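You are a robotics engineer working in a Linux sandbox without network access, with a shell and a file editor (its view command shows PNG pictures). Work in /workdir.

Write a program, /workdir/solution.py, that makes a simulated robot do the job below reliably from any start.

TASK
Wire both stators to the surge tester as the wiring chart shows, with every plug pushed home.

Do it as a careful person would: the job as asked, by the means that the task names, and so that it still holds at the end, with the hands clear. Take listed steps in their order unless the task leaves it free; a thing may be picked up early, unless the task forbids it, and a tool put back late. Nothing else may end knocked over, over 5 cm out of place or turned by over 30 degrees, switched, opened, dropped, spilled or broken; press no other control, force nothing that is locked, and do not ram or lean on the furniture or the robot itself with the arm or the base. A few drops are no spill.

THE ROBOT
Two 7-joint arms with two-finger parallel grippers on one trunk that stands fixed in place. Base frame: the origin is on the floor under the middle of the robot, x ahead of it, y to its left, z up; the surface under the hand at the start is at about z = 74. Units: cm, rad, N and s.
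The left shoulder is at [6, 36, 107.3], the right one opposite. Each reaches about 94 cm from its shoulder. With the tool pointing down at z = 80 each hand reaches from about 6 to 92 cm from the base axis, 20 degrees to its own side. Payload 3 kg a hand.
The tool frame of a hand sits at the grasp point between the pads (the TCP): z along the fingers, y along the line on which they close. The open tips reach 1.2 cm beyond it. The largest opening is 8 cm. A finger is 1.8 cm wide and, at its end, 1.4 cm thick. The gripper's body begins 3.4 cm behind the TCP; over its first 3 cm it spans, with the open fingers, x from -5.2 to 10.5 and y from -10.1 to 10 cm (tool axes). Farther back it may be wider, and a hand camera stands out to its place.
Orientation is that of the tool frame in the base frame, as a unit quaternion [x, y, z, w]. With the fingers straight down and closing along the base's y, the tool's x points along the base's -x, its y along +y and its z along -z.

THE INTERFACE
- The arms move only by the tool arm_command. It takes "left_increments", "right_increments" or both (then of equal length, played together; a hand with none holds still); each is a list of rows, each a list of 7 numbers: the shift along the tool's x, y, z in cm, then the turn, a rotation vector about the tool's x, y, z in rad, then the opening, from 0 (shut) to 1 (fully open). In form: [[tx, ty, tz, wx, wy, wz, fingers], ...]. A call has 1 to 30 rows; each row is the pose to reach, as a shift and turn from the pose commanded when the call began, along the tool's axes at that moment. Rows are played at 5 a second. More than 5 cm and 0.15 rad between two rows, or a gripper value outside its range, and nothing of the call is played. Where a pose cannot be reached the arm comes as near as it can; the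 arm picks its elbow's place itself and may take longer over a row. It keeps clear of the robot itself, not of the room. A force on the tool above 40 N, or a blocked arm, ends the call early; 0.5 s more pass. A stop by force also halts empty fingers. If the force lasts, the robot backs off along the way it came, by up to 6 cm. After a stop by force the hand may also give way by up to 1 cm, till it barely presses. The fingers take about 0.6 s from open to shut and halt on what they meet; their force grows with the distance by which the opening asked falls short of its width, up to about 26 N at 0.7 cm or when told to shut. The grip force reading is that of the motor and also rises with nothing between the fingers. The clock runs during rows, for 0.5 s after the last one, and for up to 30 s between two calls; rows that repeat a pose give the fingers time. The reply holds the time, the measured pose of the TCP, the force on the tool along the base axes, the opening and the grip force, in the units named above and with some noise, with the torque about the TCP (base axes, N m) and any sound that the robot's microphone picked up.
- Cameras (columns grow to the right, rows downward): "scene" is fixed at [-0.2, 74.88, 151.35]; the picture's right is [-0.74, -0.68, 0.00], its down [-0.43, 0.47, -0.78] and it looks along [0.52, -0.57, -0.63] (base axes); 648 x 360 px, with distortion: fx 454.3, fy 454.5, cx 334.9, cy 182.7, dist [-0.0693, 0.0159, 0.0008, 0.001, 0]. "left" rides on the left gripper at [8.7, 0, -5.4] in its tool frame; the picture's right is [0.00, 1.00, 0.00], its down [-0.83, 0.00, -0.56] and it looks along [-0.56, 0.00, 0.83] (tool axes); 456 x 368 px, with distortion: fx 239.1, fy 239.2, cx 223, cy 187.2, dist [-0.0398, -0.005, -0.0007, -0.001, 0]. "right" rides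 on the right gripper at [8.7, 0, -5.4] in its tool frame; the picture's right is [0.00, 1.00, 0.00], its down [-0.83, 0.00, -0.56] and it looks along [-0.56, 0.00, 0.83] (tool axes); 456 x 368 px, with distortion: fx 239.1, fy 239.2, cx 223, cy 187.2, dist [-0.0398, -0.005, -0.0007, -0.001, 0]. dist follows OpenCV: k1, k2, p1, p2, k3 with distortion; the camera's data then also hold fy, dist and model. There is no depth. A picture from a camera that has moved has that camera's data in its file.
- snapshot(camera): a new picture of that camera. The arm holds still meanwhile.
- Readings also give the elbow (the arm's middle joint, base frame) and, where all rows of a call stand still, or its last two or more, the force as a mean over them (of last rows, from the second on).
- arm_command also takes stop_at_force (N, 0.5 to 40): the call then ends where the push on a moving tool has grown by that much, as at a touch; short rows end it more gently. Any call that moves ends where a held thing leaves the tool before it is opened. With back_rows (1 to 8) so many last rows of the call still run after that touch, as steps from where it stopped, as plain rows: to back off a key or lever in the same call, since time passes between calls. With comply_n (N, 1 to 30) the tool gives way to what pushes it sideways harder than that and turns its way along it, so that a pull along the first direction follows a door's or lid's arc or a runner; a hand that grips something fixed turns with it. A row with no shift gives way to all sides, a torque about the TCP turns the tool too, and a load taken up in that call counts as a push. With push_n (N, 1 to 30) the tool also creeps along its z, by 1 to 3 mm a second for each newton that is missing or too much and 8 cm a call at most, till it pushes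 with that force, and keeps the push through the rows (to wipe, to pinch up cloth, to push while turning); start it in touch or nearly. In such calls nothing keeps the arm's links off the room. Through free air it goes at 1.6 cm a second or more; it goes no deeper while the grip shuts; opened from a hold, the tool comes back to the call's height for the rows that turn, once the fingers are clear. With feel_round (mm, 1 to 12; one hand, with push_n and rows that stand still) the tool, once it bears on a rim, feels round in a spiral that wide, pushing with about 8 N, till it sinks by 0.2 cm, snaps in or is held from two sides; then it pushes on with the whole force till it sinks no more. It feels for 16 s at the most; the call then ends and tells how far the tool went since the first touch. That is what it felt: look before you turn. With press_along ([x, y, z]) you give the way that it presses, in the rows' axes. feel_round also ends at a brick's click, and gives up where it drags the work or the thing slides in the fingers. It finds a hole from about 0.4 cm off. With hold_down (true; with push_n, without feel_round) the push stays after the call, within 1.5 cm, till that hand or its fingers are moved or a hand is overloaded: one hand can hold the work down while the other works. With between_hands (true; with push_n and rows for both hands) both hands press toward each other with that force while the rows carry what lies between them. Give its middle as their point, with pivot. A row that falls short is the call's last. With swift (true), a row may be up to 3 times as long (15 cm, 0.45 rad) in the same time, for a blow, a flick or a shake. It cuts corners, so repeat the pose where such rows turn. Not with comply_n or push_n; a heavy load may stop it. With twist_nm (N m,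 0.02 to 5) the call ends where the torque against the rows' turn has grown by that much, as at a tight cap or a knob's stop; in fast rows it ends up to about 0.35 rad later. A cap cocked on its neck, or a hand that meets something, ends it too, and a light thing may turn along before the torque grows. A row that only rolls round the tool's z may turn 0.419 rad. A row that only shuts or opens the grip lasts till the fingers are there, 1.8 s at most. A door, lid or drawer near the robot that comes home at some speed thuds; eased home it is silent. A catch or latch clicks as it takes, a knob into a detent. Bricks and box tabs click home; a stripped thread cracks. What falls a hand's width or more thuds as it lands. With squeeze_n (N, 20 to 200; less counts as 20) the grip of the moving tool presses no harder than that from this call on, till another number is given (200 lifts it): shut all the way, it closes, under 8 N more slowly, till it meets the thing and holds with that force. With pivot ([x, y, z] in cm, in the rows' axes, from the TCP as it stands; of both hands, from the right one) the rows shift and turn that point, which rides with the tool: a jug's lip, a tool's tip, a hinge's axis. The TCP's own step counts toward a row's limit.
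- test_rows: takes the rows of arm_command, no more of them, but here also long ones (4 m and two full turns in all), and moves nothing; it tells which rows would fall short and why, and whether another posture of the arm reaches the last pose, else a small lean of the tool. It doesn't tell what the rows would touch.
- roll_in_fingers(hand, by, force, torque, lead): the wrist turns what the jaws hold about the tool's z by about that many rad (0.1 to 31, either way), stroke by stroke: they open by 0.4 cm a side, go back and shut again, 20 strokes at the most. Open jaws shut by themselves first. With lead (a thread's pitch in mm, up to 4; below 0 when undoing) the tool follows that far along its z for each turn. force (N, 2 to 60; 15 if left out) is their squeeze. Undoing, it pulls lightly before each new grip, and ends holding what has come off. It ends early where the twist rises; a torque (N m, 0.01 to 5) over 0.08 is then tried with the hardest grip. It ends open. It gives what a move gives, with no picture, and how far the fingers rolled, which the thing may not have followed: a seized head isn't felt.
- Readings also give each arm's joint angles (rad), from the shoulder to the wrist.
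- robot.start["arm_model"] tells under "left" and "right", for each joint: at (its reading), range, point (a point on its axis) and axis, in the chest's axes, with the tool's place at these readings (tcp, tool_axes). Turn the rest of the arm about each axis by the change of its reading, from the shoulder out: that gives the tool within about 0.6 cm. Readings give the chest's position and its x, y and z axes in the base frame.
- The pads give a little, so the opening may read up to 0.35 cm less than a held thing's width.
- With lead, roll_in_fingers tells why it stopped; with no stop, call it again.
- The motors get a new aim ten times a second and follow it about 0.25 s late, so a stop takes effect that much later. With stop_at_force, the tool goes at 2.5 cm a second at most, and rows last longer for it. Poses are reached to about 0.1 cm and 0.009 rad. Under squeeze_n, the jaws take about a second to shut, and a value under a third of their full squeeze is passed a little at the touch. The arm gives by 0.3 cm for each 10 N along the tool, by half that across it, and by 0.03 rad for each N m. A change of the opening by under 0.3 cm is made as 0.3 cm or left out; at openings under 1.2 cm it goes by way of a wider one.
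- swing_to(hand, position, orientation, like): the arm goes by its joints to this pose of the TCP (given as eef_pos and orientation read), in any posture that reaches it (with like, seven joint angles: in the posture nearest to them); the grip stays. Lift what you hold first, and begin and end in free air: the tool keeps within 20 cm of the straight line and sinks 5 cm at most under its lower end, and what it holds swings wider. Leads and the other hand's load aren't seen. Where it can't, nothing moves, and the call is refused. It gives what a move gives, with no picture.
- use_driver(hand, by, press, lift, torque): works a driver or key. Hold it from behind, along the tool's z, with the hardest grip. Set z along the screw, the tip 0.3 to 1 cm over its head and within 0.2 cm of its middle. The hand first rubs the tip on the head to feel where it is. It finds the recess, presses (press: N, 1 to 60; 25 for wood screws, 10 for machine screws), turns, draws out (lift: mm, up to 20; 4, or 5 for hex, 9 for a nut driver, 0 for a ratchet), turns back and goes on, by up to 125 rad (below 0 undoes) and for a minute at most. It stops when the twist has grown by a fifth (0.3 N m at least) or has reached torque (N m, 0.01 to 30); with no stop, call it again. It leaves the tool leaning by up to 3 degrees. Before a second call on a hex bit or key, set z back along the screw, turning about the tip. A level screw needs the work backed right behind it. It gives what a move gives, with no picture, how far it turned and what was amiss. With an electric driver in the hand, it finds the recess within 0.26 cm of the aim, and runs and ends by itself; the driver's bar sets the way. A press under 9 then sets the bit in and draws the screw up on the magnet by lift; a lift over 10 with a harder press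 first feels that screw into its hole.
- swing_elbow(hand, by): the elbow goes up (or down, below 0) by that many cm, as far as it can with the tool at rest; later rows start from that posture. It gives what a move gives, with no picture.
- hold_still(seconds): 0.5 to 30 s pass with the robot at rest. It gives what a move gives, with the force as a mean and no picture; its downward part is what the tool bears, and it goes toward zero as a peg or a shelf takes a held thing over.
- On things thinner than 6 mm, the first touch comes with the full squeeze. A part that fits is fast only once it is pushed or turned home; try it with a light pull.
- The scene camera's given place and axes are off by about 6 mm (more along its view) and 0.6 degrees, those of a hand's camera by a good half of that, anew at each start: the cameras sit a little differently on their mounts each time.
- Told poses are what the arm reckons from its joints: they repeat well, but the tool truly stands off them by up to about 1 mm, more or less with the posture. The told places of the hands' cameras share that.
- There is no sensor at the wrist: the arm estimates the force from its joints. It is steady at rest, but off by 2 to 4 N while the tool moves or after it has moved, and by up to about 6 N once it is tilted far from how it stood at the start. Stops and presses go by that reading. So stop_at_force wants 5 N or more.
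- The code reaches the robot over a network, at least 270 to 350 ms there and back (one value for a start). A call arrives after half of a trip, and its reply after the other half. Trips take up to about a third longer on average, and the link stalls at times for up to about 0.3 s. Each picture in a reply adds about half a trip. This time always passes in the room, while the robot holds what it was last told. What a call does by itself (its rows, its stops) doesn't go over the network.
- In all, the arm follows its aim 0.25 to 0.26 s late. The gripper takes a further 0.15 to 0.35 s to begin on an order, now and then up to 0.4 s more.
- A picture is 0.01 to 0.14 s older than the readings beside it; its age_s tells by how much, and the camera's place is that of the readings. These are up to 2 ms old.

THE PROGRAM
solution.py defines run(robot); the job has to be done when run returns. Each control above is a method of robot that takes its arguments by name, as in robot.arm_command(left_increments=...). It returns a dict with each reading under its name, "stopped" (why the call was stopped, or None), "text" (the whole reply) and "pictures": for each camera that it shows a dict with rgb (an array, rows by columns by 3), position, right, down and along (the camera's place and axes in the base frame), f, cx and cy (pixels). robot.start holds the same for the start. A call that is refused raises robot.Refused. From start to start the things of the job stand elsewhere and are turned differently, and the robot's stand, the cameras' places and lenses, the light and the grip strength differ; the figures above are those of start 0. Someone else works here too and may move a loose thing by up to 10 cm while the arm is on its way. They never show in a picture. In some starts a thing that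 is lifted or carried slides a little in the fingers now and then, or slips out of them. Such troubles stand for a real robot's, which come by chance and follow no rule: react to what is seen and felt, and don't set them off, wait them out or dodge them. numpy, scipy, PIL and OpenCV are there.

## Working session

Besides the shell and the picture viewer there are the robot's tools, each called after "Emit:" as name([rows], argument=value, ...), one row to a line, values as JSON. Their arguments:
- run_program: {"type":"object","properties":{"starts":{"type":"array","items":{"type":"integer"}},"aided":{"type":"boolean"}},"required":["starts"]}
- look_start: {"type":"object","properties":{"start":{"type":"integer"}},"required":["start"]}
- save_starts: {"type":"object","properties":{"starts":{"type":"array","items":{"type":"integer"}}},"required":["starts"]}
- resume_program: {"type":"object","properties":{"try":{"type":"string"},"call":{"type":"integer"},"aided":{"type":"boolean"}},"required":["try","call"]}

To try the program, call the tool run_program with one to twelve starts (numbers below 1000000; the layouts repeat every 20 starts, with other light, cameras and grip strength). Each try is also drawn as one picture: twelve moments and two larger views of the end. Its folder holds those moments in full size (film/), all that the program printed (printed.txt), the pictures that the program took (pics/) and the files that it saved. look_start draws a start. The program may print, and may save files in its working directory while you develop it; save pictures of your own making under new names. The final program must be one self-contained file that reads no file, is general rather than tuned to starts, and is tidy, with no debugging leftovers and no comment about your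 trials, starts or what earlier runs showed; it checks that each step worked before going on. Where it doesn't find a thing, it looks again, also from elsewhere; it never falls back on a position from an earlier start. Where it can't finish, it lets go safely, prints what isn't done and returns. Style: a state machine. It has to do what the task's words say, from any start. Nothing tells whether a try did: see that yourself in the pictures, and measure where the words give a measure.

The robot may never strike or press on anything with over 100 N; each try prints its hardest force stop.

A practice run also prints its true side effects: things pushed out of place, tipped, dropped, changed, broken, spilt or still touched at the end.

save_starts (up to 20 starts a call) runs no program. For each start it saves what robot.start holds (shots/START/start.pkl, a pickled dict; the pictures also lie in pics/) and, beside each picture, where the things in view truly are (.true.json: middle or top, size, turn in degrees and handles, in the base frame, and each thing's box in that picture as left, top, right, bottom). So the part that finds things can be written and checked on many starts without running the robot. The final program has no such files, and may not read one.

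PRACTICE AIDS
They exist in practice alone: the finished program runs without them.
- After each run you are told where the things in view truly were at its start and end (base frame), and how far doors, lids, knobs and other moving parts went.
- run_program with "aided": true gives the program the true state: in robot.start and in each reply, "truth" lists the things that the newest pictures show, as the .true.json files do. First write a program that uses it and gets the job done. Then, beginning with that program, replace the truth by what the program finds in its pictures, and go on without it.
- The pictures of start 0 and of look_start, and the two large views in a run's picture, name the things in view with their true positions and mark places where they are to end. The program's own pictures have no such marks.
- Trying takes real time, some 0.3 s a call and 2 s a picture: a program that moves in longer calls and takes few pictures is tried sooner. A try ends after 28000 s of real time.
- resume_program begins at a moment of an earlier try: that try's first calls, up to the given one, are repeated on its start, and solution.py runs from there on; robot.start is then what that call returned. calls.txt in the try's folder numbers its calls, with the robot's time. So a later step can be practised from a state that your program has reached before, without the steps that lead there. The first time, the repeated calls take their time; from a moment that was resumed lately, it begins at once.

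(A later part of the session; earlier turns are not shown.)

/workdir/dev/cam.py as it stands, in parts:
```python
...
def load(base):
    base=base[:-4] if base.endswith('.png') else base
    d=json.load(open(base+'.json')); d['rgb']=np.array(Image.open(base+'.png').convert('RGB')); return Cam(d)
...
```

```bash
cd /workdir; cat dev/parts/30_sockets.py dev/parts/35_chart.py dev/parts/50_grasps.py
```

```text
# ---------------------------------------------------------------- sockets

RING_TINT = {"dark": (-1, -1, -1), "red": (1, -1, 0), "yellow": (0.5, 0.5, -1), "blue": (-1, 0, 1), "green": (-1, 1, 0)}


def socket_places(row, pose):
    """The eight sockets of a row whose pose is x, y, z and yaw."""
    return pose[:3] + ALONG_ROW[row][:, None] * heading(pose[3] + np.pi / 2)


def ring_tint(row, index):
    return "dark" if row == "tester" else COLOURS[index % 4]


def ring_match(image, row, tint, step):
    """How much a view from above looks like a socket's ring around each of its points, from -1 to 1."""
    inner, outer = RING_RADII[row]
    radius = np.linalg.norm(level_grid(np.zeros(3), 1.3, 1.3, step), axis=-1)
    soft = max(step, 0.12)
    ring = np.clip((outer - radius) / soft + 0.5, 0, 1) * np.clip((radius - inner) / soft + 0.5, 0, 1)
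    weight = ((radius < 1.3) & (radius > 0.3)).astype(np.float32)
    ring = ((ring - (ring * weight).sum() / weight.sum()) * weight).astype(np.float32)
    value = image @ np.float32(RING_TINT[tint])
    total = cv2.filter2D(value, -1, weight)
    spread = cv2.filter2D(value * value, -1, weight) - total * total / weight.sum()
    return cv2.filter2D(value, -1, ring) / np.sqrt((np.maximum(spread, 0) + 9 * weight.sum()) * (ring * ring).sum())


def search_row(view, row):
    """The best fitting pose of a row of sockets anywhere in a picture, and how well it fits."""
    step = 0.15
    z = TABLE_Z + ROW_HEIGHT[row]
    grid = level_grid(view.at_height(view.centre, z), 30, 36, step)
    image = view.sample(grid)
    match = {tint: cv2.dilate(ring_match(image, row, tint, step), np.ones((3, 3))) * view.sees(grid, 8)
             for tint in {ring_tint(row, k) for k in range(8)}}
    best = (-1.0, None)
    for yaw in np.radians(np.arange(-45, 45.1, 0.75)):
        score = 0
        for k, offset in enumerate(socket_places(row, np.array([0, 0, 0, yaw]))):
            shift = np.float32([[1, 0, -round(offset[1] / step)], [0, 1, -round(offset[0] / step)]])
            score = score + cv2.warpAffine(match[ring_tint(row, k)], shift, grid.shape[1::-1], flags=cv2.INTER_NEAREST)
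        peak = np.unravel_index(np.argmax(score), score.shape)
        if score[peak] / 8 > best[0]:
            best = (score[peak] / 8, np.r_[grid[peak], yaw])
    return best[1], best[0]


def find_rings(view, row, pose, reach, least=0.78):
    """The pixels of those rings of a row that show within reach of their expected places, by socket index."""
    step, found = 0.06, {}
    for k, place in enumerate(socket_places(row, pose)):
        if not view.sees(level_grid(place, 1.3, 1.3, 1.3)).all():
            continue
        grid = level_grid(place, reach + 1.4, reach + 1.4, step)
        match = ring_match(view.sample(grid), row, ring_tint(row, k), step)
        near = np.linalg.norm(grid - place, axis=-1) <= reach
        i, j = np.unravel_index(np.argmax(np.where(near, match, -1)), match.shape)
        if match[i, j] >= max(least, match[i - 1:i + 2, j - 1:j + 2].max()):
            shift = [0.5 * (a - c) / (a - 2 * b + c) for a, b, c in (match[i - 1:i + 2, j], match[i, j - 1:j + 2])]
            found[k] = view.project(grid[i, j] + step * np.r_[shift, 0])
    return found


def calibrate(sightings, rows):
    """A camera's mount error and the rows' poses from (view, row, rings) sightings, with the misfit in pixels."""
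    def unpack(values):
        return values[:6], {row: values[6 + 4 * k:10 + 4 * k] for k, row in enumerate(SOCKETS)}

    def misfit(values):
        mount_error, poses = unpack(values)
        errors = [mount_error[:3] / 0.3 * 0.2, mount_error[3:] / 0.006 * 0.2,
                  [(poses[row][2] - TABLE_Z - ROW_HEIGHT[row]) / 0.2 * 0.2 for row in SOCKETS]]
        for view, row, rings in sightings:
            view.correct(mount_error)
            errors += [view.project(socket_places(row, poses[row])[k]) - pixel for k, pixel in rings.items()]
        return np.concatenate(errors)

    fit = least_squares(misfit, np.concatenate([np.zeros(6)] + [rows[row] for row in SOCKETS]), loss="soft_l1", f_scale=0.4)
    return *unpack(fit.x), np.sqrt(np.mean(misfit(fit.x) ** 2))


def white_level(view, pose):
    """The colour of the tester's light grey deck."""
    places = socket_places("tester", pose) - 2.4 * heading(pose[3])
    return np.median(view.sample(np.array([level_grid(place, 0.6, 1.5, 0.3).reshape(-1, 3) for place in places])), (0, 1))


# ---------------------------------------------------------------- chart

CHART_SIZE, CHART_LEAN = (42.0, 30.0), np.radians(30)
CHART_LINES = 2.0 + 2.96 * np.arange(7, -1, -1)
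# The strokes of the letters, in cm from a letter's middle.
LETTERS = {"A": [[(-0.95, -1.1), (0, 1.1), (0.95, -1.1)], [(-0.6, -0.4), (0.6, -0.4)]],
           "B": [[(-0.75, 0), (0.4, 0), (0.7, 0.5), (0.4, 1), (-0.75, 1), (-0.75, -1), (0.5, -1), (0.8, -0.5), (0.4, 0)]],
           "U": [[(-0.8, 1.1), (-0.8, -0.5), (-0.4, -1), (0.4, -1), (0.8, -0.5), (0.8, 1.1)]],
           "V": [[(-0.9, 1.1), (0, -1.1), (0.9, 1.1)]],
           "W": [[(-1.4, 1.1), (-0.75, -1.1), (0, 1), (0.75, -1.1), (1.4, 1.1)]],
           "E": [[(0.8, 1), (-0.7, 1), (-0.7, -1), (0.8, -1)], [(-0.7, 0), (0.7, 0)]]}


def on_chart(pose, u, v):
    """Points of the chart, u to the right of its middle and v up from its foot. Its pose is x, y and yaw."""
    x, y, yaw = np.moveaxis(np.asarray(pose, float), -1, 0)[..., None]
    back = v * np.sin(CHART_LEAN)
    return np.stack(np.broadcast_arrays(x + u * np.sin(yaw) + back * np.cos(yaw), y - u * np.cos(yaw) + back * np.sin(yaw),
                                        TABLE_Z + v * np.cos(CHART_LEAN)), -1)


def chart_marks(fine):
    """Places on the chart, with 1 where it is printed in colour and -1 where it is white."""
    marks = [(u, v, 1) for v in CHART_LINES for u in (-4.2, -0.4, 3.4)]
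    marks += [(u, v, -1) for v in CHART_LINES[::2] for u in (-13, 11.5)]
    marks += [(u, v, -1) for v in (-1.5, 26) for u in (-4, -0.4, 3)] + [(u, 13, -1) for u in (-16, 16)]
    if fine:
        marks += [(u, v, 1) for v in CHART_LINES for u in (-10.5, -8, 6.5, 8.9)]
        marks += [(u, v + dv, -1) for v in CHART_LINES for u, dv in ((-11.4, 0), (9.8, 0), (-5.1, 1), (4.4, 1), (-8, 1), (7, -1))]
    return np.array(marks).T


def find_chart(view, white):
    """The chart's pose, and how well it fits the picture, from 0 to 1."""
    coloured = np.max([colour_share(view.rgb, white, colour) for colour in COLOURS], axis=0)

    def scores(poses, blur, fine):
        u, v, sign = chart_marks(fine)
        values = view.sample(on_chart(poses, u, v), cv2.GaussianBlur(coloured, (0, 0), blur))
        return values[:, sign > 0].mean(1) - values[:, sign < 0].mean(1)

    def around(pose, steps, counts):
        return pose + np.stack(np.meshgrid(*[np.arange(-n, n + 1) for n in counts]), -1).reshape(-1, 3) * steps

    poses = around(np.array([80, 20, 0]), [2.5, 2.5, 0.15], (12, 22, 4))
    best = (-1.0, None)
    for pose in poses[np.argsort(scores(poses, 3, False))[-5:]]:
        for size, blur, count in ((0.8, 1.5, 6), (0.3, 1, 4), (0.1, 0.7, 4)):
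            trials = around(pose, size * np.array([1, 0.6, 0.04]), (count,) * 3)
            fits = scores(trials, blur, True)
            pose = trials[np.argmax(fits)]
        best = max(best, (fits.max(), pose), key=lambda pair: pair[0])
    return best[1], best[0]


def letter_fits(patch, letter, step):
    """The best match of a letter anywhere in a patch of the chart."""
    drawn = np.zeros((int(2.9 / step), int(3.5 / step if letter == "W" else 2.7 / step)), np.float32)
    for stroke in LETTERS[letter]:
        pixels = np.array(stroke) * [1, -1] / step + (np.array(drawn.shape[::-1]) - 1) / 2
        cv2.polylines(drawn, [np.round(pixels).astype(np.int32)], False, 1, int(0.4 / step))
    return cv2.matchTemplate(-patch, cv2.GaussianBlur(drawn, (0, 0), 0.15 / step), cv2.TM_CCOEFF_NORMED).max()


def read_chart(view, white, pose):
    """The chart's lines as (tester socket, fixture socket, colour), or None if they make no whole wiring."""
    step, wiring = 0.05, []

    def patch(left, right, v, half):
        u, v = np.meshgrid(np.arange(left, right, step), v + np.arange(half, -half, -step))
        return view.sample(on_chart(pose, u.ravel(), v.ravel()).reshape(u.shape + (3,)))

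    for k, v in enumerate(CHART_LINES):
        colour = max(COLOURS, key=lambda name: colour_share(patch(-4.5, 3.8, v, 1), white, name).mean())
        name = "".join(max(letters, key=lambda letter: letter_fits(patch(*span, v, 1.8).mean(2), letter, step))
                       for letters, span in (("AB", (10.5, 14.5)), ("UVWE", (13.9, 18.4))))
        wiring.append((k, SOCKETS["fixture"].index(name), colour))
    return wiring if len({fixture for _, fixture, _ in wiring}) == 8 else None


# ---------------------------------------------------------------- room for the hands

def box_points(low, high, spacing=1.6):
    """Points on the faces of a box."""
    ticks = [np.linspace(a, b, int(np.ceil((b - a) / spacing)) + 1) for a, b in zip(low, high)]
    points = np.stack(np.meshgrid(*ticks), -1).reshape(-1, 3)
    return points[np.any(np.isclose(points, low) | np.isclose(points, high), axis=1)]


# The hand behind its fingertips, in the tool's axes: knuckles, body, the box on its back, the camera and the wrist.
HAND_POINTS = np.vstack([box_points((-1.1, -4, -3.6), (1.1, 4, -2)), box_points((-2.2, -10.2, -6), (2.2, 10.2, -3.6)),
                         box_points((-3.2, -10.2, -10.5), (3.2, 10.2, -6), 3), box_points((-5.2, -2.1, -8.2), (-2.9, 2.1, -4.2)),
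                         box_points((7.5, -1.3, -8), (11, 1.3, -4.5)), box_points((-5, -5, -25), (5, 5, -10.5), 5)])


def finger_points(opening):
    return np.vstack([box_points((-0.9, y, -2), (0.9, y + 1.4, 1.2)) for y in (opening / 2, -opening / 2 - 1.4)])


class Obstacles:
    """The tester, the fixture with its stators, the plugs in their sockets and the chart, as boxes."""

    SHAPES = {"tester": [((-4, -16, -5), (7.1, 16, 0)), ((7.1, -16, -5), (18.5, 16, 7))],
              "fixture": [((-3.2, -16.5, -6), (2, 16.5, 0)), ((-14.2, -13.2, -6), (-3.2, 13.2, 2.6)),
                          ((-15, -15.5, -6), (2, 15.5, -4.4))]}

    def __init__(self, rows, chart, filled):
        self.boxes = [(rows[row][:3], turn(rows[row][3] * UP), *corners) for row in rows for corners in self.SHAPES[row]]
        self.boxes += [(socket_places(row, rows[row])[k], np.eye(3), (-0.7, -0.7, 0), (0.7, 0.7, 4.5)) for row, k in filled]
        foot, facing = np.r_[chart[:2], TABLE_Z], turn(chart[2] * UP)
        width, height = CHART_SIZE
        self.boxes += [(foot, facing @ turn([0, CHART_LEAN, 0]), (0, -width / 2, 0), (15, width / 2, height))]

    def clearance(self, points):
        """Each point's distance from the nearest box, below 0 inside."""
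        gaps = []
        for origin, axes, low, high in self.boxes:
            local = (points - origin) @ axes
            beyond = np.maximum(low - local, local - high)
            gaps.append(np.linalg.norm(np.maximum(beyond, 0), axis=-1) + np.minimum(beyond.max(-1), 0))
        return np.min(gaps, axis=0)

    def hides(self, point, view):
        return self.clearance(np.linspace(point, view.position, 60)).min() < -0.3


def spare_reach(hand, position, axes):
    """How much farther the arm could stretch with the tool in this pose."""
    flange = position - 20.7 * axes[:, 2] - (6, 36 * SIDE[hand], 107.3)
    along = flange @ axes[:, 2]
    return 71.5 - np.hypot(np.linalg.norm(flange - along * axes[:, 2]) - 8.8, along)


def within_wrist_range(hand, position, yaw):
    bearing = np.degrees(np.arctan2(position[1] - 36 * SIDE[hand], position[0] - 6))
    counted = np.degrees(split_yaw(hand, pointing(yaw))[0])
    return -105 < -SIDE[hand] * (counted - bearing) < 195


class Grasp:
    """A way to take a lying lead, so far back from the middle of a plug's body."""

    def __init__(self, hand, plug, back, pose, opening, cost):
        self.hand, self.plug, self.back, self.pose, self.opening, self.cost = hand, plug, back, pose, opening, cost


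def plan_grasp(hand, view, white, colour, plug, obstacles):
    """The best grasp on a lying plug or on the cord behind it, with the camera on the cord's side. None if there is none."""
    shares = {name: colour_share(view.rgb, white, name) for name in COLOURS}
    leads = np.maximum(np.max(list(shares.values()), axis=0) - 0.25, 0)
    places = [(back, plug.at([0, 0, -back]), plug.axis) for back in (0.3, -0.5, 0.9)]
    places += follow_cord(view, shares[colour], plug, 9)[3::2]
    turns = [(skew, lean, roll) for skew in (0, -12, 12, -24, 24) for lean in (0, -12, 15, -24, 30) for roll in (0, -9, 9)]
    trials = [(0.3 * abs(back - 0.3) ** 0.5 + 1.2 * (back > 2) + (skew / 25) ** 2 + (lean / 30) ** 2 + (roll / 8) ** 2,
               back, point, way, skew, lean, roll) for back, point, way in places for skew, lean, roll in turns]
    best = None
    for cost, back, point, way, skew, lean, roll in sorted(trials, key=lambda trial: trial[0]):
        if best and cost >= best.cost:
            break
        on_cord = back > 2
        yaw = np.degrees(np.arctan2(way[1], way[0])) + skew
        axes = pointing(yaw, lean) @ turn([np.radians(roll), 0, 0])
        opening = (1.3 if on_cord else 2.1) + abs(skew) / 35
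        fingers = finger_points(opening) @ axes.T
        level = axes[:, 2] * [1, 1, 0]
        position = np.r_[(point - 0.7 * level)[:2], TABLE_Z - fingers[:, 2].min() + (0.0 if on_cord else 0.2)]
        if (on_cord and roll) or not within_wrist_range(hand, position, yaw):
            continue
        if min(spare_reach(hand, position + lift * UP, axes) for lift in (0, 6)) < 0:
            continue
        body = position + HAND_POINTS @ axes.T
        room = min(obstacles.clearance(np.vstack([body, position + fingers])).min(), body[:, 2].min() - TABLE_Z - 1)
        if room < 0.2:
            continue
        along, across = np.meshgrid(np.linspace(-1.1, 1.1, 9), np.linspace(opening / 2 - 0.1, opening / 2 + 1.5, 8))
        crowding = max(view.sample(point + along[..., None] * heading(np.radians(yaw))
                                   + side * across[..., None] * heading(np.radians(yaw + 90)), leads).mean() for side in (1, -1))
        cost += 4 * max(1.5 - room, 0) + 35 * crowding
        if not best or cost < best.cost:
            best = Grasp(hand, plug, back, (position, axes), opening, cost)
    return best
```

```bash
cd /workdir; cat dev/parts/40_plugs.py; cat dev/debug.py dev/build.py dev/lib.py dev/pics.py dev/brief.sh
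```

```text
# ---------------------------------------------------------------- plugs

BODY_LENGTH, BODY_WIDTH, CORNER, PIN_LENGTH = 2.88, 1.15, 0.3, 1.86
# Each colour's place in the plane of log(red / green) and log(yellow / blue), with white at the origin.
CHROMA = {"red": (0.85, 0.48), "yellow": (0.14, 1.05), "blue": (-0.38, -0.62), "green": (-0.42, 0.26)}


def colour_share(rgb, white, colour):
    """How much pixels are of a lead's colour: about 1 on the lead, and 0 on greys and on the other colours."""
    level = np.log(rgb * (white.mean() / white) + 4)
    a, b = level[..., 0] - level[..., 1], (level[..., 0] + level[..., 1]) / 2 - level[..., 2]
    size = np.hypot(*CHROMA[colour])
    ca, cb = np.array(CHROMA[colour]) / size
    along, across = a * ca + b * cb, np.abs(a * cb - b * ca)
    return np.clip((along - 2 * np.maximum(across - 0.05 - 0.15 * along, 0)) / size, 0, 1).astype(np.float32)


def body_corners():
    """Points round both ends of a plug's body. Its middle is the origin, and z runs toward the pin."""
    angles = np.radians(np.arange(4)[:, None] * 90 + np.linspace(0, 90, 7))
    middles = np.radians(np.arange(4)[:, None] * 90 + 45)
    reach = (BODY_WIDTH / 2 - CORNER) * np.sqrt(2)
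    ring = np.c_[(reach * np.cos(middles) + CORNER * np.cos(angles)).ravel(),
                 (reach * np.sin(middles) + CORNER * np.sin(angles)).ravel()]
    return np.vstack([np.c_[ring, np.full(len(ring), z)] for z in (-BODY_LENGTH / 2, BODY_LENGTH / 2)])


BODY_CORNERS = body_corners()


class Plug:
    """A plug's pose: the middle of its body, and its axes with z toward the pin."""

    def __init__(self, middle, axes, support=0.0):
        self.middle, self.axes, self.support = np.asarray(middle, float), axes, support

    def at(self, local):
        return self.middle + np.asarray(local, float) @ self.axes.T

    def moved(self, change):
        return Plug(self.at(change[:3]), self.axes @ turn(change[3:]))

    def seen_from(self, position, axes):
        return Plug((self.middle - position) @ axes, axes.T @ self.axes, self.support)

    def carried_by(self, position, axes):
        return Plug(position + axes @ self.middle, axes @ self.axes, self.support)

    @property
    def axis(self):
        return self.axes[:, 2]

    @property
    def tip(self):
        return self.at([0, 0, BODY_LENGTH / 2 + PIN_LENGTH])


def outline(view, plug, count=90):
    """Points of the body's outline in the plug's axes with their outward normals in the picture, but for pin and cord."""
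    pixels = view.project(plug.at(BODY_CORNERS))
    hull = cv2.convexHull(pixels.astype(np.float32), returnPoints=False).ravel()
    loop = np.r_[hull, hull[0]]
    sides = np.diff(pixels[loop], axis=0)
    run = np.r_[0, np.cumsum(np.linalg.norm(sides, axis=1))]
    stations = (np.arange(count) + 0.5) / count * run[-1]
    local = np.column_stack([np.interp(stations, run, BODY_CORNERS[loop, k]) for k in range(3)])
    normals = sides[np.searchsorted(run, stations) - 1] @ np.array([[0, -1], [1, 0]])
    normals /= np.linalg.norm(normals, axis=1)[:, None] + 1e-9
    points = view.project(plug.at(local))
    normals *= np.sign(((points - pixels.mean(0)) * normals).sum(1))[:, None]
    scale = view.focal[0] / np.linalg.norm(plug.middle - view.position)
    keep = view.sees(plug.at(local), 6)
    for ends, radius in (((-1.5, -3.5), 0.36), ((1.5, 3.3), 0.24)):
        stem = view.project(plug.at([[0, 0, z] for z in np.linspace(*ends, 12)]))
        keep &= np.linalg.norm((points + 1.5 * normals)[:, None] - stem, axis=2).min(1) > radius * scale + 1
    return local[keep], normals[keep]


def find_edges(view, share, points, normals, reach):
    """How far along each normal the plug's colour ends, and whether it plainly does so within reach (pixels)."""
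    offsets = np.arange(-reach - 3, reach + 3.1, 0.5)
    across = (points[:, None] + normals[:, None] * offsets[None, :, None]).astype(np.float32)
    shares = cv2.remap(share, across[..., 0], across[..., 1], cv2.INTER_LINEAR)
    rgb = cv2.remap(view.rgb, across[..., 0], across[..., 1], cv2.INTER_LINEAR)
    inner = np.arange(6, len(offsets) - 6)
    drop = sum(shares[:, inner - k] - shares[:, inner + k] for k in (1, 2, 3, 4)) / 4
    best = np.argmax(drop - 0.1 * np.abs(offsets[inner]) / reach, axis=1)
    rows = np.arange(len(points))
    window = rgb[rows[:, None], inner[best][:, None] + np.arange(-6, 7)]
    inside, outside = window[:, :3].mean(1), window[:, -3:].mean(1)
    contrast = inside - outside
    cover = ((window[:, 2:-2] - outside[:, None]) * contrast[:, None]).sum(2) / ((contrast ** 2).sum(1) + 1)[:, None]
    refined = np.clip(cover, -0.2, 1.2).sum(1) * 0.5 - 2.25
    return offsets[inner[best]] + refined, (drop[rows, best] > 0.25) & (np.abs(refined) < 1.5)


def fit_plug(views, shares, guess, spread, reaches=(8, 5, 3, 2, 2)):
    """Fit a plug's outline to pictures. spread is how far it may be from the guess, along and about its own axes."""
    change = np.zeros(6)
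    for reach in reaches:
        plug, marks, tried = guess.moved(change), [], 0
        for view, share in zip(views, shares):
            local, normals = outline(view, plug)
            if len(local) < 10:
                return Plug(guess.middle, guess.axes)
            points = view.project(plug.at(local))
            offsets, plain = find_edges(view, share, points, normals, reach)
            marks.append((view, local[plain], normals[plain], (points + normals * offsets[:, None])[plain]))
            tried += len(local)

        def misfit(trial):
            moved = guess.moved(trial)
            return np.concatenate([((view.project(moved.at(local)) - edges) * normals).sum(1)
                                   for view, local, normals, edges in marks])

        for _ in range(3):
            errors = misfit(change)
            slopes = np.column_stack([(misfit(change + 1e-4 * d) - errors) / 1e-4 for d in np.eye(6)])
            weights = 1 / (1 + (errors / (0.25 * reach)) ** 2) / 0.7 ** 2
            firmness = np.diag(1 / np.square(spread))
            change = change - np.linalg.solve(slopes.T @ (slopes * weights[:, None]) + firmness,
                                              slopes.T @ (errors * weights) + firmness @ change)
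    plug = guess.moved(change)
    plug.support = np.exp(-0.5 * (misfit(change) / 0.6) ** 2).sum() / tried
    return plug


def thick_spots(share, least, most=6):
    """The patches of a colour that are at least so many pixels in radius: middle, radius and lengthwise direction."""
    radius = cv2.distanceTransform((share > 0.45).astype(np.uint8), cv2.DIST_L2, 5)
    spots = []
    while radius.max() >= least and len(spots) < most:
        peak = np.unravel_index(np.argmax(radius), radius.shape)
        labels, _ = ndimage.label(radius > 0.7 * radius[peak])
        core = labels == labels[peak]
        pixels = np.argwhere(core)[:, ::-1]
        spread = pixels - pixels.mean(0)
        spots.append((pixels.mean(0), radius[peak], np.linalg.eigh(spread.T @ spread)[1][:, 1]))
        radius[cv2.distanceTransform((~core).astype(np.uint8), cv2.DIST_L2, 5) < 1.2 * radius[peak]] = 0
    return spots


def find_hanging(view, white, colour, near, within, axes=None):
    """The plug that hangs pin down within some distance of a place, or None. axes is how it is thought to be turned."""
    share, best = colour_share(view.rgb, white, colour), None
    scale = view.focal[0] / np.linalg.norm(near - view.position)
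    for pixel, radius, _ in thick_spots(share, 0.3 * scale):
        ray = view.ray(pixel)
        middle = view.position + ray * view.focal[0] * 0.62 / radius / (ray @ view.axes[:, 2])
        if axes is not None:
            middle = view.position + ray * (near[2] - view.position[2]) / ray[2]
        if np.linalg.norm(middle - near) > within + 3:
            continue
        for guess in [axes_along(-UP, heading(roll)) for roll in (0, np.pi / 4)] if axes is None else [axes]:
            plug = fit_plug([view], [share], Plug(middle, guess), [2, 2, 2, 0.2, 0.2, 0.4], (10, 8, 5, 3, 2, 2))
            if np.linalg.norm(plug.middle - near) < within and plug.support > (best.support if best else 0.5):
                best = plug
    return best


def locate(views, white, colour, sightings):
    """A hanging plug's pose from two views, given how each of them shows it alone."""
    across = [np.eye(3) - np.outer(*[unit(plug.middle - view.position)] * 2) for view, plug in zip(views, sightings)]
    middle = np.linalg.solve(sum(across), sum(a @ view.position for a, view in zip(across, views)))
    shares = [colour_share(view.rgb, white, colour) for view in views]
    axis = unit(sum(plug.axis for plug in sightings))
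    fits = [fit_plug(views, shares, Plug(middle, axes_along(axis, heading(roll))), [1, 1, 1, 0.3, 0.3, 0.4], (6, 4, 3, 2, 2))
            for roll in np.radians([0, 30, 60])]
    return max(fits, key=lambda fit: fit.support)


def cord_side(view, share, plug):
    """How much more of the lead's colour lies behind a plug's body than ahead of it."""
    along, across = np.meshgrid(np.r_[1.7:2.4:0.1, 3.6:4.4:0.2], np.linspace(-0.6, 0.6, 9))
    sideways = unit(np.cross(plug.axis, plug.middle - view.position))
    behind, ahead = (view.sample(plug.middle + sign * along[..., None] * plug.axis + across[..., None] * sideways, share)
                     for sign in (-1, 1))
    return behind.mean() - ahead.mean()


def find_lying(view, white, colour, centre, half):
    """The plugs of a colour that lie flat on the table within a square."""
    step, found = 0.1, []
    share = colour_share(view.rgb, white, colour)
    grid = level_grid([centre[0], centre[1], TABLE_Z + 0.6], half, half, step)
    for pixel, radius, lengthwise in thick_spots(view.sample(grid, share), 0.36 / step, 14):
        if radius * step > 0.95:
            continue
        plug = Plug(grid[0, 0] + step * np.r_[pixel[::-1], 0], axes_along(np.r_[lengthwise[::-1], 0], UP))
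        plug = fit_plug([view], [share], plug, [0.1, 1, 1, 0.4, 0.05, 0.1], (5, 3, 2, 2))
        if cord_side(view, share, plug) < 0:
            plug = plug.moved(np.array([0, 0, 0, np.pi, 0, 0]))
        plug = fit_plug([view], [share], plug, [0.1, 1, 1, 0.4, 0.05, 0.1], (3, 2, 2))
        if plug.support > 0.55 and all(np.linalg.norm(plug.middle - other.middle) > 1 for other in found):
            found.append(plug)
    return found


def unbroken(view, white, colour, plug, other):
    """How plainly the cord between two plugs shows at its faintest place: low where another lead lies over it."""
    step = 0.1
    grid = level_grid([*plug.middle[:2], TABLE_Z + 0.3], 24, 24, step)
    share = view.sample(grid, colour_share(view.rgb, white, colour))
    ends = [tuple(np.clip(np.round((end.middle - grid[0, 0])[:2] / step).astype(int), 0, len(grid) - 1)) for end in (plug, other)]
    for level in np.arange(0.6, 0.04, -0.05):
        labels, _ = ndimage.label(share > level, np.ones((3, 3)))
        if labels[ends[0]] == labels[ends[1]] > 0:
            return level
    return 0.0


def follow_cord(view, share, plug, length):
    """Places along the cord of a lying plug: distance from the body's middle, point and direction toward the plug."""
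    point, angle = plug.at([0, 0, -2.5]), np.arctan2(-plug.axis[1], -plug.axis[0])
    places = []
    for back in np.arange(3.0, length, 0.5):
        point[2] = max(TABLE_Z + 0.2, point[2] - 0.05)
        angles = angle + np.radians(np.arange(-24, 25, 4))
        ways = np.array([heading(a) for a in angles])
        shown = view.sample(point + ways[:, None] * np.linspace(0.5, 1.4, 7)[:, None], share).mean(1)
        if shown.max() < 0.2:
            break
        angle = np.average(angles, weights=np.maximum(shown - 0.7 * shown.max(), 0))
        point = point + 0.5 * heading(angle)
        places.append((back, point.copy(), -heading(angle)))
    return places


def cords_around(view, white, socket, tint):
    """The points just over the deck round a socket at which a cord shows. tint is the colour of the socket's ring."""
    grid = level_grid(socket + 0.2 * UP, 2.6, 2.6, 0.1)
    rgb = cv2.GaussianBlur(view.sample(grid), (0, 0), 0.8)
    off_ring = np.linalg.norm((grid - socket)[..., :2], axis=-1) > 1.15
    shown = np.max([colour_share(rgb + 8, white, colour) * (off_ring | (colour != tint)) for colour in COLOURS], axis=0) > 0.4
    return grid[ndimage.binary_opening(shown, np.ones((2, 2)))]


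def distance_to(points, place):
    """The level distance from a place to the nearest of some points."""
    return np.linalg.norm((points - place)[:, :2], axis=1).min(initial=np.inf)


# ================= practice wrapper (not part of the final program) =================
import pickle, base64, time, traceback
np.set_printoptions(precision=2, suppress=True, linewidth=200)
LOG = open('log.txt', 'w')
class Spy:
    def __init__(s, r, n0=0):
        s.r, s.n, s.start, s.Refused, s.t, s.truth = r, n0, r.start, r.Refused, 0, []
    def __getattr__(s, name):
        def call(**k):
            out = getattr(s.r, name)(**k); s.n += 1; s.t = out.get('t', s.t)
            if 'truth' in out: s.truth = out['truth']
            if name == 'snapshot':
                s.last = 'c%03d_%s' % (s.n, k['camera']); p = out['pictures'][k['camera']]
                log('   pic', s.last)
            if out.get('stopped') and not (k.get('stop_at_force') in (6, 7) and 'changed by' in out['stopped']): log('   STOPPED', out['stopped'][:90], k.get('stop_at_force'))
            if 'heard:' in out.get('text', ''): log('   heard', out['text'].partition('heard:')[2][:40].strip().split('\n')[0])
            return out
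        return call
def log(*a):
    print('%d %.0f' % (SPY.n, SPY.t), *a, file=LOG, flush=True)
def truth_near(p, d=3):
    c = [(np.linalg.norm(np.array(t['centre']) - p), t) for t in SPY.truth if 'tilt' in t and 'plug' in t['name']]
    c = min(c, key=lambda x: x[0], default=None)
    return (c[1]['centre'], c[1]['tilt']) if c and c[0] < d else None
def show(p):
    return None if not p else '%s ax%s s%.2f' % (p.middle, p.axis, p.support)
def wrap(owner, name, after):
    f = owner[name] if isinstance(owner, dict) else getattr(owner, name)
    def g(*a, **k):
        out = f(*a, **k); after(out, *a, **k); return out
    g.__name__ = name
    owner.__setitem__(name, g) if isinstance(owner, dict) else setattr(owner, name, g)
G = globals()
wrap(G, 'find_hanging', lambda o, *a: log('   hanging', show(o), o and ('centre', o.at([0, 0, .4]), truth_near(o.middle))))
wrap(G, 'find_chart', lambda o, *a: log('   chart', o))
wrap(G, 'read_chart', lambda o, *a: log('   wiring', o))
wrap(G, 'unbroken', lambda o, v, w, c, *a: log('   unbroken', v.hand, c, round(o, 2)) if o < .3 else None)
wrap(Job, 'measure_rows', lambda o, j, h: log('   rows', h, j.rows[h], j.arms.mount_error[h] * [1, 1, 1, 100, 100, 100], j.white[h]))
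def _held(o, j, v, g, z=None):
    w = o and o.carried_by(*j.arms.pose(v.hand))
    log('   held', v.hand, show(o), 'w', j.arms.width(v.hand), 'pinned' if z else '', o and ('centre', w.at([0, 0, .4]), 'tilt %.0f' % np.degrees(np.arccos(-w.axis[2])), truth_near(w.middle)))
wrap(Job, 'measure_held', _held)
wrap(Job, 'note_failure', lambda o, j, r: log('   FAILURE', str(r)[:100]))
wrap(Job, 'sight_socket', lambda o, j, v, e: (setattr(SPY, 'socket', o), log('   socket', e, o - j.socket(v.hand, e))))
def _shift(o, A, h, by, *a):
    if False: log('   shift', by, 'tip', JOB.tip(h) - getattr(SPY, 'socket', 0), 'F', A.force(h), truth_near(JOB.tip(h), 5))
wrap(Arms, 'shift', _shift)
def _move(o, A, step=0, guard=None, **paths):
    for h, path in paths.items():
        p, R = A.pose(h); e, a = p - path[-1][0], np.degrees(angle_between(R, path[-1][1]))
        if np.linalg.norm(e) > 0.5 or a > 2: log('   SHORT', h, e, '%.0f deg' % a, 'goal', path[-1][0], A.reading[h + '_joint angles'], A.reading['text'][:200].replace('\n', ' '))
wrap(Arms, 'move', _move)
wrap(Arms, 'feel', lambda o, A, h, by, *a: log('   feel', h, by, o, 'at', A.pose(h)[0], 'F', A.force(h), *(('tip', JOB.tip(h) - getattr(SPY, 'socket', 0), truth_near(JOB.tip(h), 5)) if h in JOB.held else ())))
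wrap(G, 'locate', lambda o, *a: log('   located', show(o), ('centre', o.at([0, 0, .4]), 'tilt %.0f' % np.degrees(np.arccos(-o.axis[2])), truth_near(o.middle))))
wrap(Arms, 'grip', lambda o, A, h, w: log('   grip', h, w, '->', A.width(h), A.reading[h + '_grip_force'], A.pose(h)[0], 'F', A.force(h)))
wrap(Arms, 'press', lambda o, A, h, f, s=0, rocking=None: log('   press', f, 'rock' if rocking is not None else '', 'tip', JOB.tip(h) - getattr(SPY, 'socket', 0), 'F', A.force(h), truth_near(JOB.tip(h), 5)))
wrap(Job, 'survey_socket', lambda o, j, h, e: log('   cords', len(o[1]), 'nearest %.2f' % distance_to(o[1], o[0])))
wrap(Job, 'sweep', lambda o, j, h, e, s, r: log('   swept', r))
wrap(Job, 'insert', lambda o, j, h, p: log('   INSERT', j.link, 'miss', p - SPY.socket, 'depth %.2f' % o[0], o[1], 'F', j.arms.force(h), truth_near(j.tip(h) + 2.9 * UP, 2)))
wrap(Job, 'touch_deck', lambda o, j, h, s, c: log('   touched', show(j.held[h])))
STATES = {}
def spy_state(name):
    f = getattr(Job, name)
    def g(j, *a):
        d = {k: v for k, v in j.__dict__.items() if k != 'arms'}
        pack = lambda x: ({'_cls': type(x).__name__, **{k: pack(v) for k, v in x.__dict__.items()}} if isinstance(x, (Plug, Grasp)) else
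                          {k: pack(v) for k, v in x.items()} if isinstance(x, dict) else tuple(map(pack, x)) if isinstance(x, tuple) else x)
        STATES[SPY.n, name] = pickle.dumps((pack(d), pack(a), dict(j.arms.opening), j.arms.mount_error, {k: v for k, v in j.arms.reading.items() if k not in ('pictures', 'truth')}))
        pickle.dump(STATES, open('states.pkl', 'wb'))
        extra = (a[0].hand, 'back', a[0].back, 'cost %.1f' % a[0].cost, a[0].pose[0], 'z', a[0].pose[1][:, 2]) if name == 'pick_up' else ''
        log('STATE', name, j.link, *extra)
        if name == 'choose_lead' and len(j.filled) >= 2 * STOP_AFTER: raise GiveUp('practice stop')
        return f(j, *a)
    setattr(Job, name, g)
for n in STATE_NAMES: spy_state(n)
def unpack(x):
    if isinstance(x, dict) and '_cls' in x:
        o = object.__new__(G[x['_cls']]); o.__dict__.update({k: unpack(v) for k, v in x.items() if k != '_cls'}); return o
    return {k: unpack(v) for k, v in x.items()} if isinstance(x, dict) else tuple(map(unpack, x)) if isinstance(x, tuple) else x
_init = Job.__init__
def run(robot):
    global SPY, JOB
    SPY = Spy(robot); t0 = time.time()
    if RESUME:
        n, name, blob = RESUME; d, a, opening, mount, reading = pickle.loads(base64.b64decode(blob))
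        SPY.n = n; SPY.start = reading
    JOB = job = Job(SPY); first = job.survey
    if RESUME:
        job.__dict__.update(unpack(d)); job.arms.opening, job.arms.mount_error = opening, mount
        first = lambda: getattr(job, name)(*unpack(a))
    try:
        job.run(first)
    except GiveUp as reason:
        print('Not done:', reason); log('GIVEUP', reason)
    except Exception:
        print(traceback.format_exc()[-900:]); log(traceback.format_exc())
    print('filled', len(job.filled), 'real', round(time.time() - t0))
"""build.py [final] | [stop=N] [resume=run:call:state] [extra=file]"""
import sys,glob,pickle,base64,re
src=''.join(open(f).read() for f in sorted(glob.glob('/workdir/dev/parts/*.py')))
a=dict(x.split('=') if '=' in x else (x,1) for x in sys.argv[1:])
if 'final' not in a:
    res=None
    if 'resume' in a:
        r,n,name=a['resume'].split(':'); S=pickle.load(open(glob.glob('/workdir/runs/%s*/states.pkl'%r)[0],'rb'))
        res=(int(n),name,base64.b64encode(S[int(n),name]).decode())
    names=[n for n in 'survey study_chart take_stock choose_lead pick_up hang_up take_hanging hand_over bring_down plug_in unplug inspect search lay_down put_back'.split() if 'def %s(self'%n in src]
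    src+='\nRESUME=%r\nSTOP_AFTER=%s\nSTATE_NAMES=%r\n'%(res,a.get('stop',99),names)+open('/workdir/dev/debug.py').read()
    if 'extra' in a: src+=open(a['extra']).read()
compile(src,'solution','exec'); open('/workdir/solution.py','w').write(src)
import glob,json,numpy as np
from PIL import Image, ImageDraw
src=''.join(open(f).read() for f in sorted(glob.glob('/workdir/dev/parts/*.py')))
exec(compile(src,'parts','exec'))
def pic(f):
    f=f[:-4] if f.endswith('.png') else f
    d=json.load(open(f+'.json')); d['rgb']=np.array(Image.open(f+'.png').convert('RGB')); return d
np.set_printoptions(precision=3,suppress=True,linewidth=160)
def draw_plug(v,plug,size=70,zoom=4):
    c=v.project(plug.middle); x0,y0=int(c[0]-size/2),int(c[1]-size/2)
    im=Image.fromarray(v.rgb.astype(np.uint8)).crop((x0,y0,x0+size,y0+size)).resize((size*zoom,)*2,Image.BICUBIC); d=ImageDraw.Draw(im)
    loc,_=outline(v,plug)
    for p in list(v.project(plug.at(loc)))+[v.project(plug.tip)]:
        x,y=(p[0]-x0+.5)*zoom,(p[1]-y0+.5)*zoom; d.ellipse([x-1,y-1,x+1,y+1],fill=(0,255,255))
    return np.array(im)
def sheet(tiles,out,cols):
    h=max(t.shape[0] for t in tiles); w=max(t.shape[1] for t in tiles)
    o=np.zeros((h*((len(tiles)+cols-1)//cols),w*cols,3),np.uint8)
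    for k,t in enumerate(tiles): o[k//cols*h:k//cols*h+t.shape[0],k%cols*w:k%cols*w+t.shape[1]]=t
    Image.fromarray(o).save(out)
ERR0={'left':np.array([-0.032,0.148,0.109,0.0004,0.001,0.003]),'right':np.array([0.051,-0.28,0.533,-0.004,0.002,0.006])}
"""pics.py RUN out cols scale call... : montage of the pictures taken at these log call numbers (nearest)"""
import sys,glob,re
sys.path.insert(0,'/workdir/dev')
from mont import mont
def table(run):
    d=glob.glob('/workdir/runs/%s*'%run)[0]
    names=re.findall(r'pic c(\d+)_(\w+)',open(d+'/log.txt').read())
    fs=sorted(glob.glob(d+'/pics/*.png'),key=lambda f:int(f.split('/')[-1].split('_')[0]))
    fs=fs[len(fs)-len(names):]
    return {int(n):f for (n,h),f in zip(names,fs)}
if __name__=='__main__':
    t=table(sys.argv[1]); fs=[t[min(t,key=lambda k:abs(k-int(c)))] for c in sys.argv[5:]]
    print(fs); mont(fs,sys.argv[2],int(sys.argv[3]),float(sys.argv[4]))
#!/bin/bash
# brief.sh run  -> only states, failures and presses
grep -E "STATE (pick_up|plug_in)|FAILURE|GIVEUP|INSERT|swept|heard [^s]|STOPPED|Traceback|Error" /workdir/runs/$1*/log.txt | cut -c1-${2:-140}
```

View /workdir/start0/pics/000_scene.png

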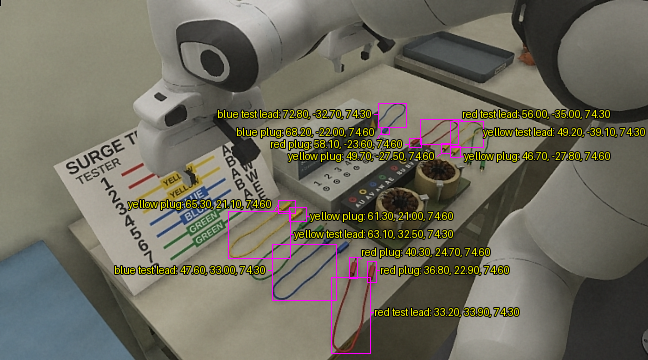

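```bash
cd /workdir; ls runs | tail -30; ls runs/016_start9* | head; ls shots | head -30; dev/brief.sh 016_start4 150 | head -70
```

```text
005_start3
005_start4
005_start5
005_start6
005_start7
005_start8
005_start9
006_start0
007_start0
008_start0
009_start0
010_start0
011_start0
011_start3
011_start5
011_start9
012_start3
013_start0
013_start4
013_start5
013_start9
014_start4
015_start0
015_start4
015_start5
015_start9
016_start0
016_start4
016_start5
016_start9
calls.txt
film
film.png
log.txt
pics
printed.txt
solution.py
states.pkl
0
1
10
11
12
13
14
15
16
17
18
19
2
3
4
5
6
7
8
9
33 70 STATE pick_up (0, 0, 'red') left back 0.3 cost 0.0 [41.46 23.29 75.4 ] z [ 0.  0. -1.]
76 155 STATE plug_in (0, 0, 'red')
88 181    INSERT (0, 0, 'red') miss [0. 0. 0.] depth 1.87 True F [2.6 2.6 8.8] ([64.1, 13.3, 80.1], 1)
90 187 STATE plug_in (0, 0, 'red')
102 213    INSERT (0, 0, 'red') miss [0. 0. 0.] depth 1.98 True F [ 2.3 -1.   3.3] ([55.5, 13.5, 81.1], 1)
107 223 STATE pick_up (2, 1, 'yellow') right back 0.3 cost 0.2 [ 51.66 -23.22  75.56] z [-0.01  0.21 -0.98]
155 313 STATE plug_in (2, 1, 'yellow')
168 342    INSERT (2, 1, 'yellow') miss [0. 0. 0.] depth 1.98 True F [1.2 4.1 7.4] ([64.1, 5.7, 80.1], 1)
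170 349 STATE plug_in (2, 1, 'yellow')
183 374    INSERT (2, 1, 'yellow') miss [0. 0. 0.] depth 1.80 True F [ 2.9 -2.8 -2.5] ([55.4, 9.7, 81.1], 0)
188 384 STATE pick_up (3, 5, 'yellow') left back 0.3 cost 2.4 [66.65 29.17 75.59] z [ 0.12  0.23 -0.97]
218 439    FAILURE the hanging plug could not be gripped
252 503 STATE plug_in (3, 5, 'yellow')
264 528    INSERT (3, 5, 'yellow') miss [0. 0. 0.] depth 1.83 True F [ 2.3 -1.3  6.1] ([64.0, 1.9, 80.1], 1)
266 534 STATE plug_in (3, 5, 'yellow')
279 563    INSERT (3, 5, 'yellow') miss [0. 0. 0.] depth 1.95 True F [0.5 2.4 1.7] ([55.3, -6.7, 81.1], 1)
284 574 STATE pick_up (4, 2, 'blue') left back 0.3 cost 0.0 [51.7  25.03 75.4 ] z [ 0.  0. -1.]
323 647    FAILURE the hanging plug could not be gripped
337 672 STATE plug_in (4, 2, 'blue')
349 698    INSERT (4, 2, 'blue') miss [0. 0. 0.] depth 1.99 True F [0.9 1.8 7.7] None
351 704 STATE plug_in (4, 2, 'blue')
362 729    swept 2
368 743    INSERT (4, 2, 'blue') miss [0. 0. 0.] depth 1.99 True F [ 0.9 -3.6  1.9] None
373 752 STATE pick_up (6, 3, 'green') right back 0.3 cost 0.0 [ 46.6  -29.19  75.4 ] z [ 0.  0. -1.]
409 828 STATE plug_in (6, 3, 'green')
422 853    INSERT (6, 3, 'green') miss [0. 0. 0.] depth 1.80 True F [1.8 2.5 6. ] None
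424 860 STATE plug_in (6, 3, 'green')
437 887    swept 2
444 906    INSERT (6, 3, 'green') miss [0. 0. 0.] depth 1.85 True F [ 1.7 -2.6 -0.5] None
449 916 STATE pick_up (7, 7, 'green') left back 0.3 cost 0.2 [61.45 22.33 75.56] z [-0.03 -0.21 -0.98]
491 999 STATE plug_in (7, 7, 'green')
505 1028    INSERT (7, 7, 'green') miss [0. 0. 0.] depth 1.80 True F [ 2.4 -2.8  6.3] None
507 1034 STATE plug_in (7, 7, 'green')
519 1058    INSERT (7, 7, 'green') miss [0. 0. 0.] depth 1.81 True F [ 3.   1.5 -0.7] None
524 1068 STATE pick_up (1, 4, 'red') right back 5.5 cost 1.9 [ 61.14 -32.97  75.2 ] z [ 0.  0. -1.]
560 1144 STATE plug_in (1, 4, 'red')
572 1170    STOPPED stopped in row 24 (left hand): the force on the tool changed by as much as was asked; the  9
573 1171    swept 2
579 1185    INSERT (1, 4, 'red') miss [0. 0. 0.] depth 1.96 True F [ 1.  -0.9  6.1] ([64.1, 9.5, 80.1], 0)
581 1191 STATE plug_in (1, 4, 'red')
592 1216    swept 2
600 1232    INSERT (1, 4, 'red') miss [0. 0. 0.] depth 1.83 True F [0.1 2.8 3.8] ([55.4, -2.9, 81.1], 1)
605 1243 STATE pick_up (5, 6, 'blue') right back 0.9 cost 0.8 [ 65.53 -29.4   75.4 ] z [ 0.  0. -1.]
642 1320 STATE plug_in (5, 6, 'blue')
654 1346    INSERT (5, 6, 'blue') miss [0. 0. 0.] depth 1.84 True F [ 4.1 -3.3  5. ] ([64.0, -5.7, 80.1], 1)
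656 1352 STATE plug_in (5, 6, 'blue')
669 1380    swept 2
675 1393    INSERT (5, 6, 'blue') miss [0. 0. 0.] depth 1.82 True F [2.9 2.5 1. ] ([55.3, -10.5, 81.1], 1)
```

View /workdir/runs/016_start4/film.png

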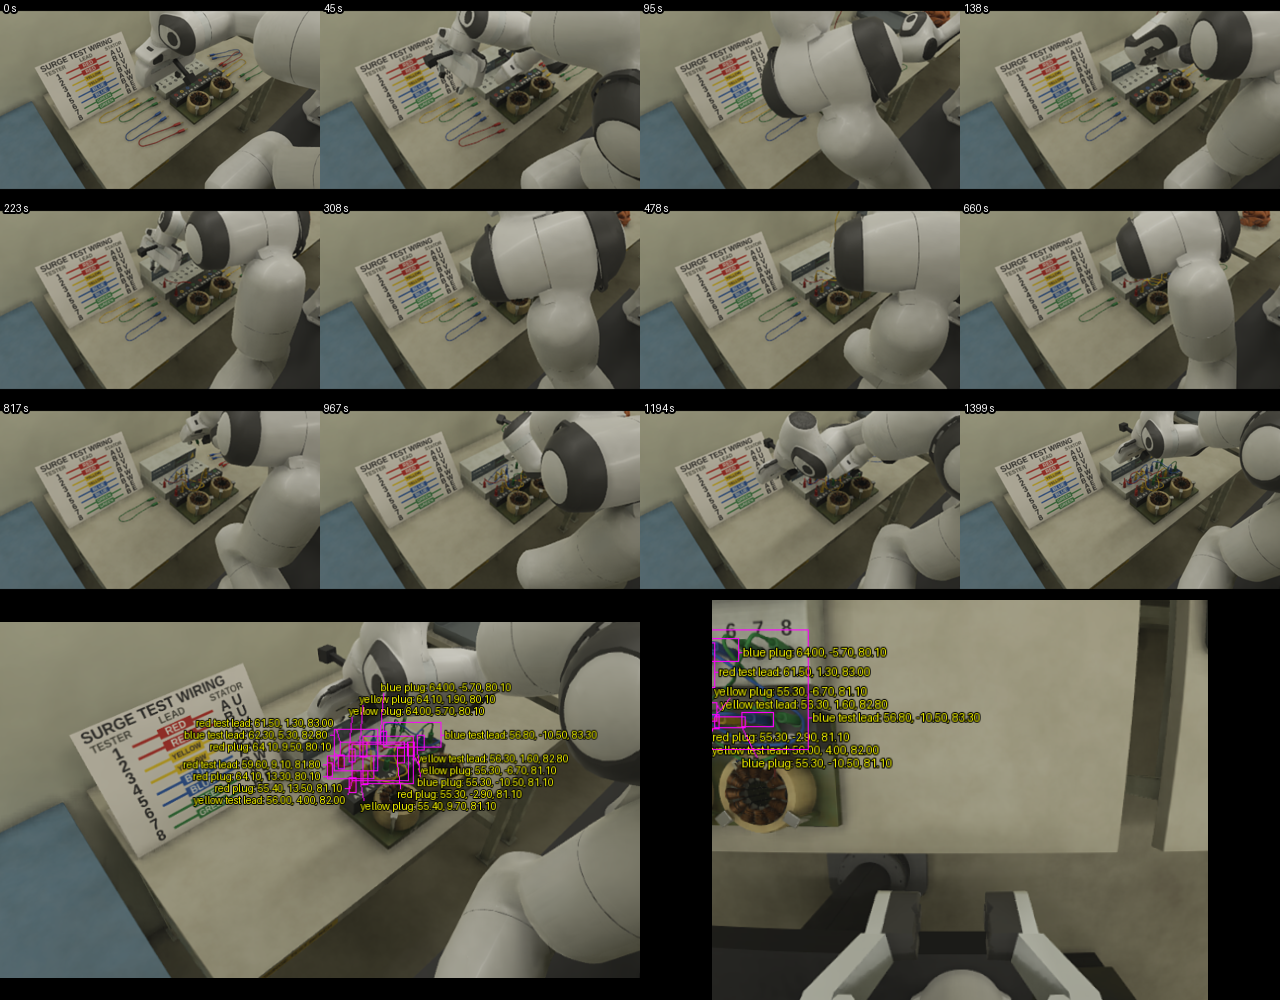

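```bash
cd /workdir; cat runs/016_start4/printed.txt | head -30; nproc; free -g; python3 - <<'E'
import pickle
s=pickle.load(open('/workdir/shots/0/start.pkl','rb'))
print(s.keys()); print(s['text'][:1500])
E
```

```text
filled 16 real 3235
2
               total        used        free      shared  buff/cache   available
Mem:               3           0           3           0           0           3
Swap:              0           0           0
dict_keys(['stopped', 'text', 't', 'left_eef_pos', 'left_orientation', 'left_contact_force', 'left_ft_torque', 'left_gripper_width', 'left_grip_force', 'left_joint angles', 'left_elbow', 'right_eef_pos', 'right_orientation', 'right_contact_force', 'right_ft_torque', 'right_gripper_width', 'right_grip_force', 'right_joint angles', 'right_elbow', 'chest position', 'chest axes', 'pictures', 'arm_model'])
t: 0.0
left_eef_pos: [52.21, 45.73, 108.21]
left_orientation: [0.0, 1.0, 0.0, 0.0]
left_contact_force: [0.0, 0.0, 0.0]
left_ft_torque: [0.0, 0.0, 0.0]
left_gripper_width: 8.0
left_grip_force: 0.0
left_joint angles: [-0.246, -0.232, 0.037, 2.3, 0.01, 1.075, -0.215]
left_elbow: [6.81, 35.9, 139.91]
right_eef_pos: [64.6, -1.82, 105.75]
right_orientation: [0.0, 1.0, 0.0, 0.001]
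right_contact_force: [0.0, 0.0, 0.0]
right_ft_torque: [0.0, 0.0, 0.0]
right_gripper_width: 8.0
right_grip_force: 0.1
right_joint angles: [0.452, 0.415, 0.093, 1.534, -0.04, 1.192, 0.552]
right_elbow: [23.89, -26.51, 132.9]
chest position: [-0.01, 0.01, 107.3]
chest axes: [[1.0, 0.0, 0.0], [0.0, 1.0, 0.0], [0.0, 0.0, 1.0]]
```

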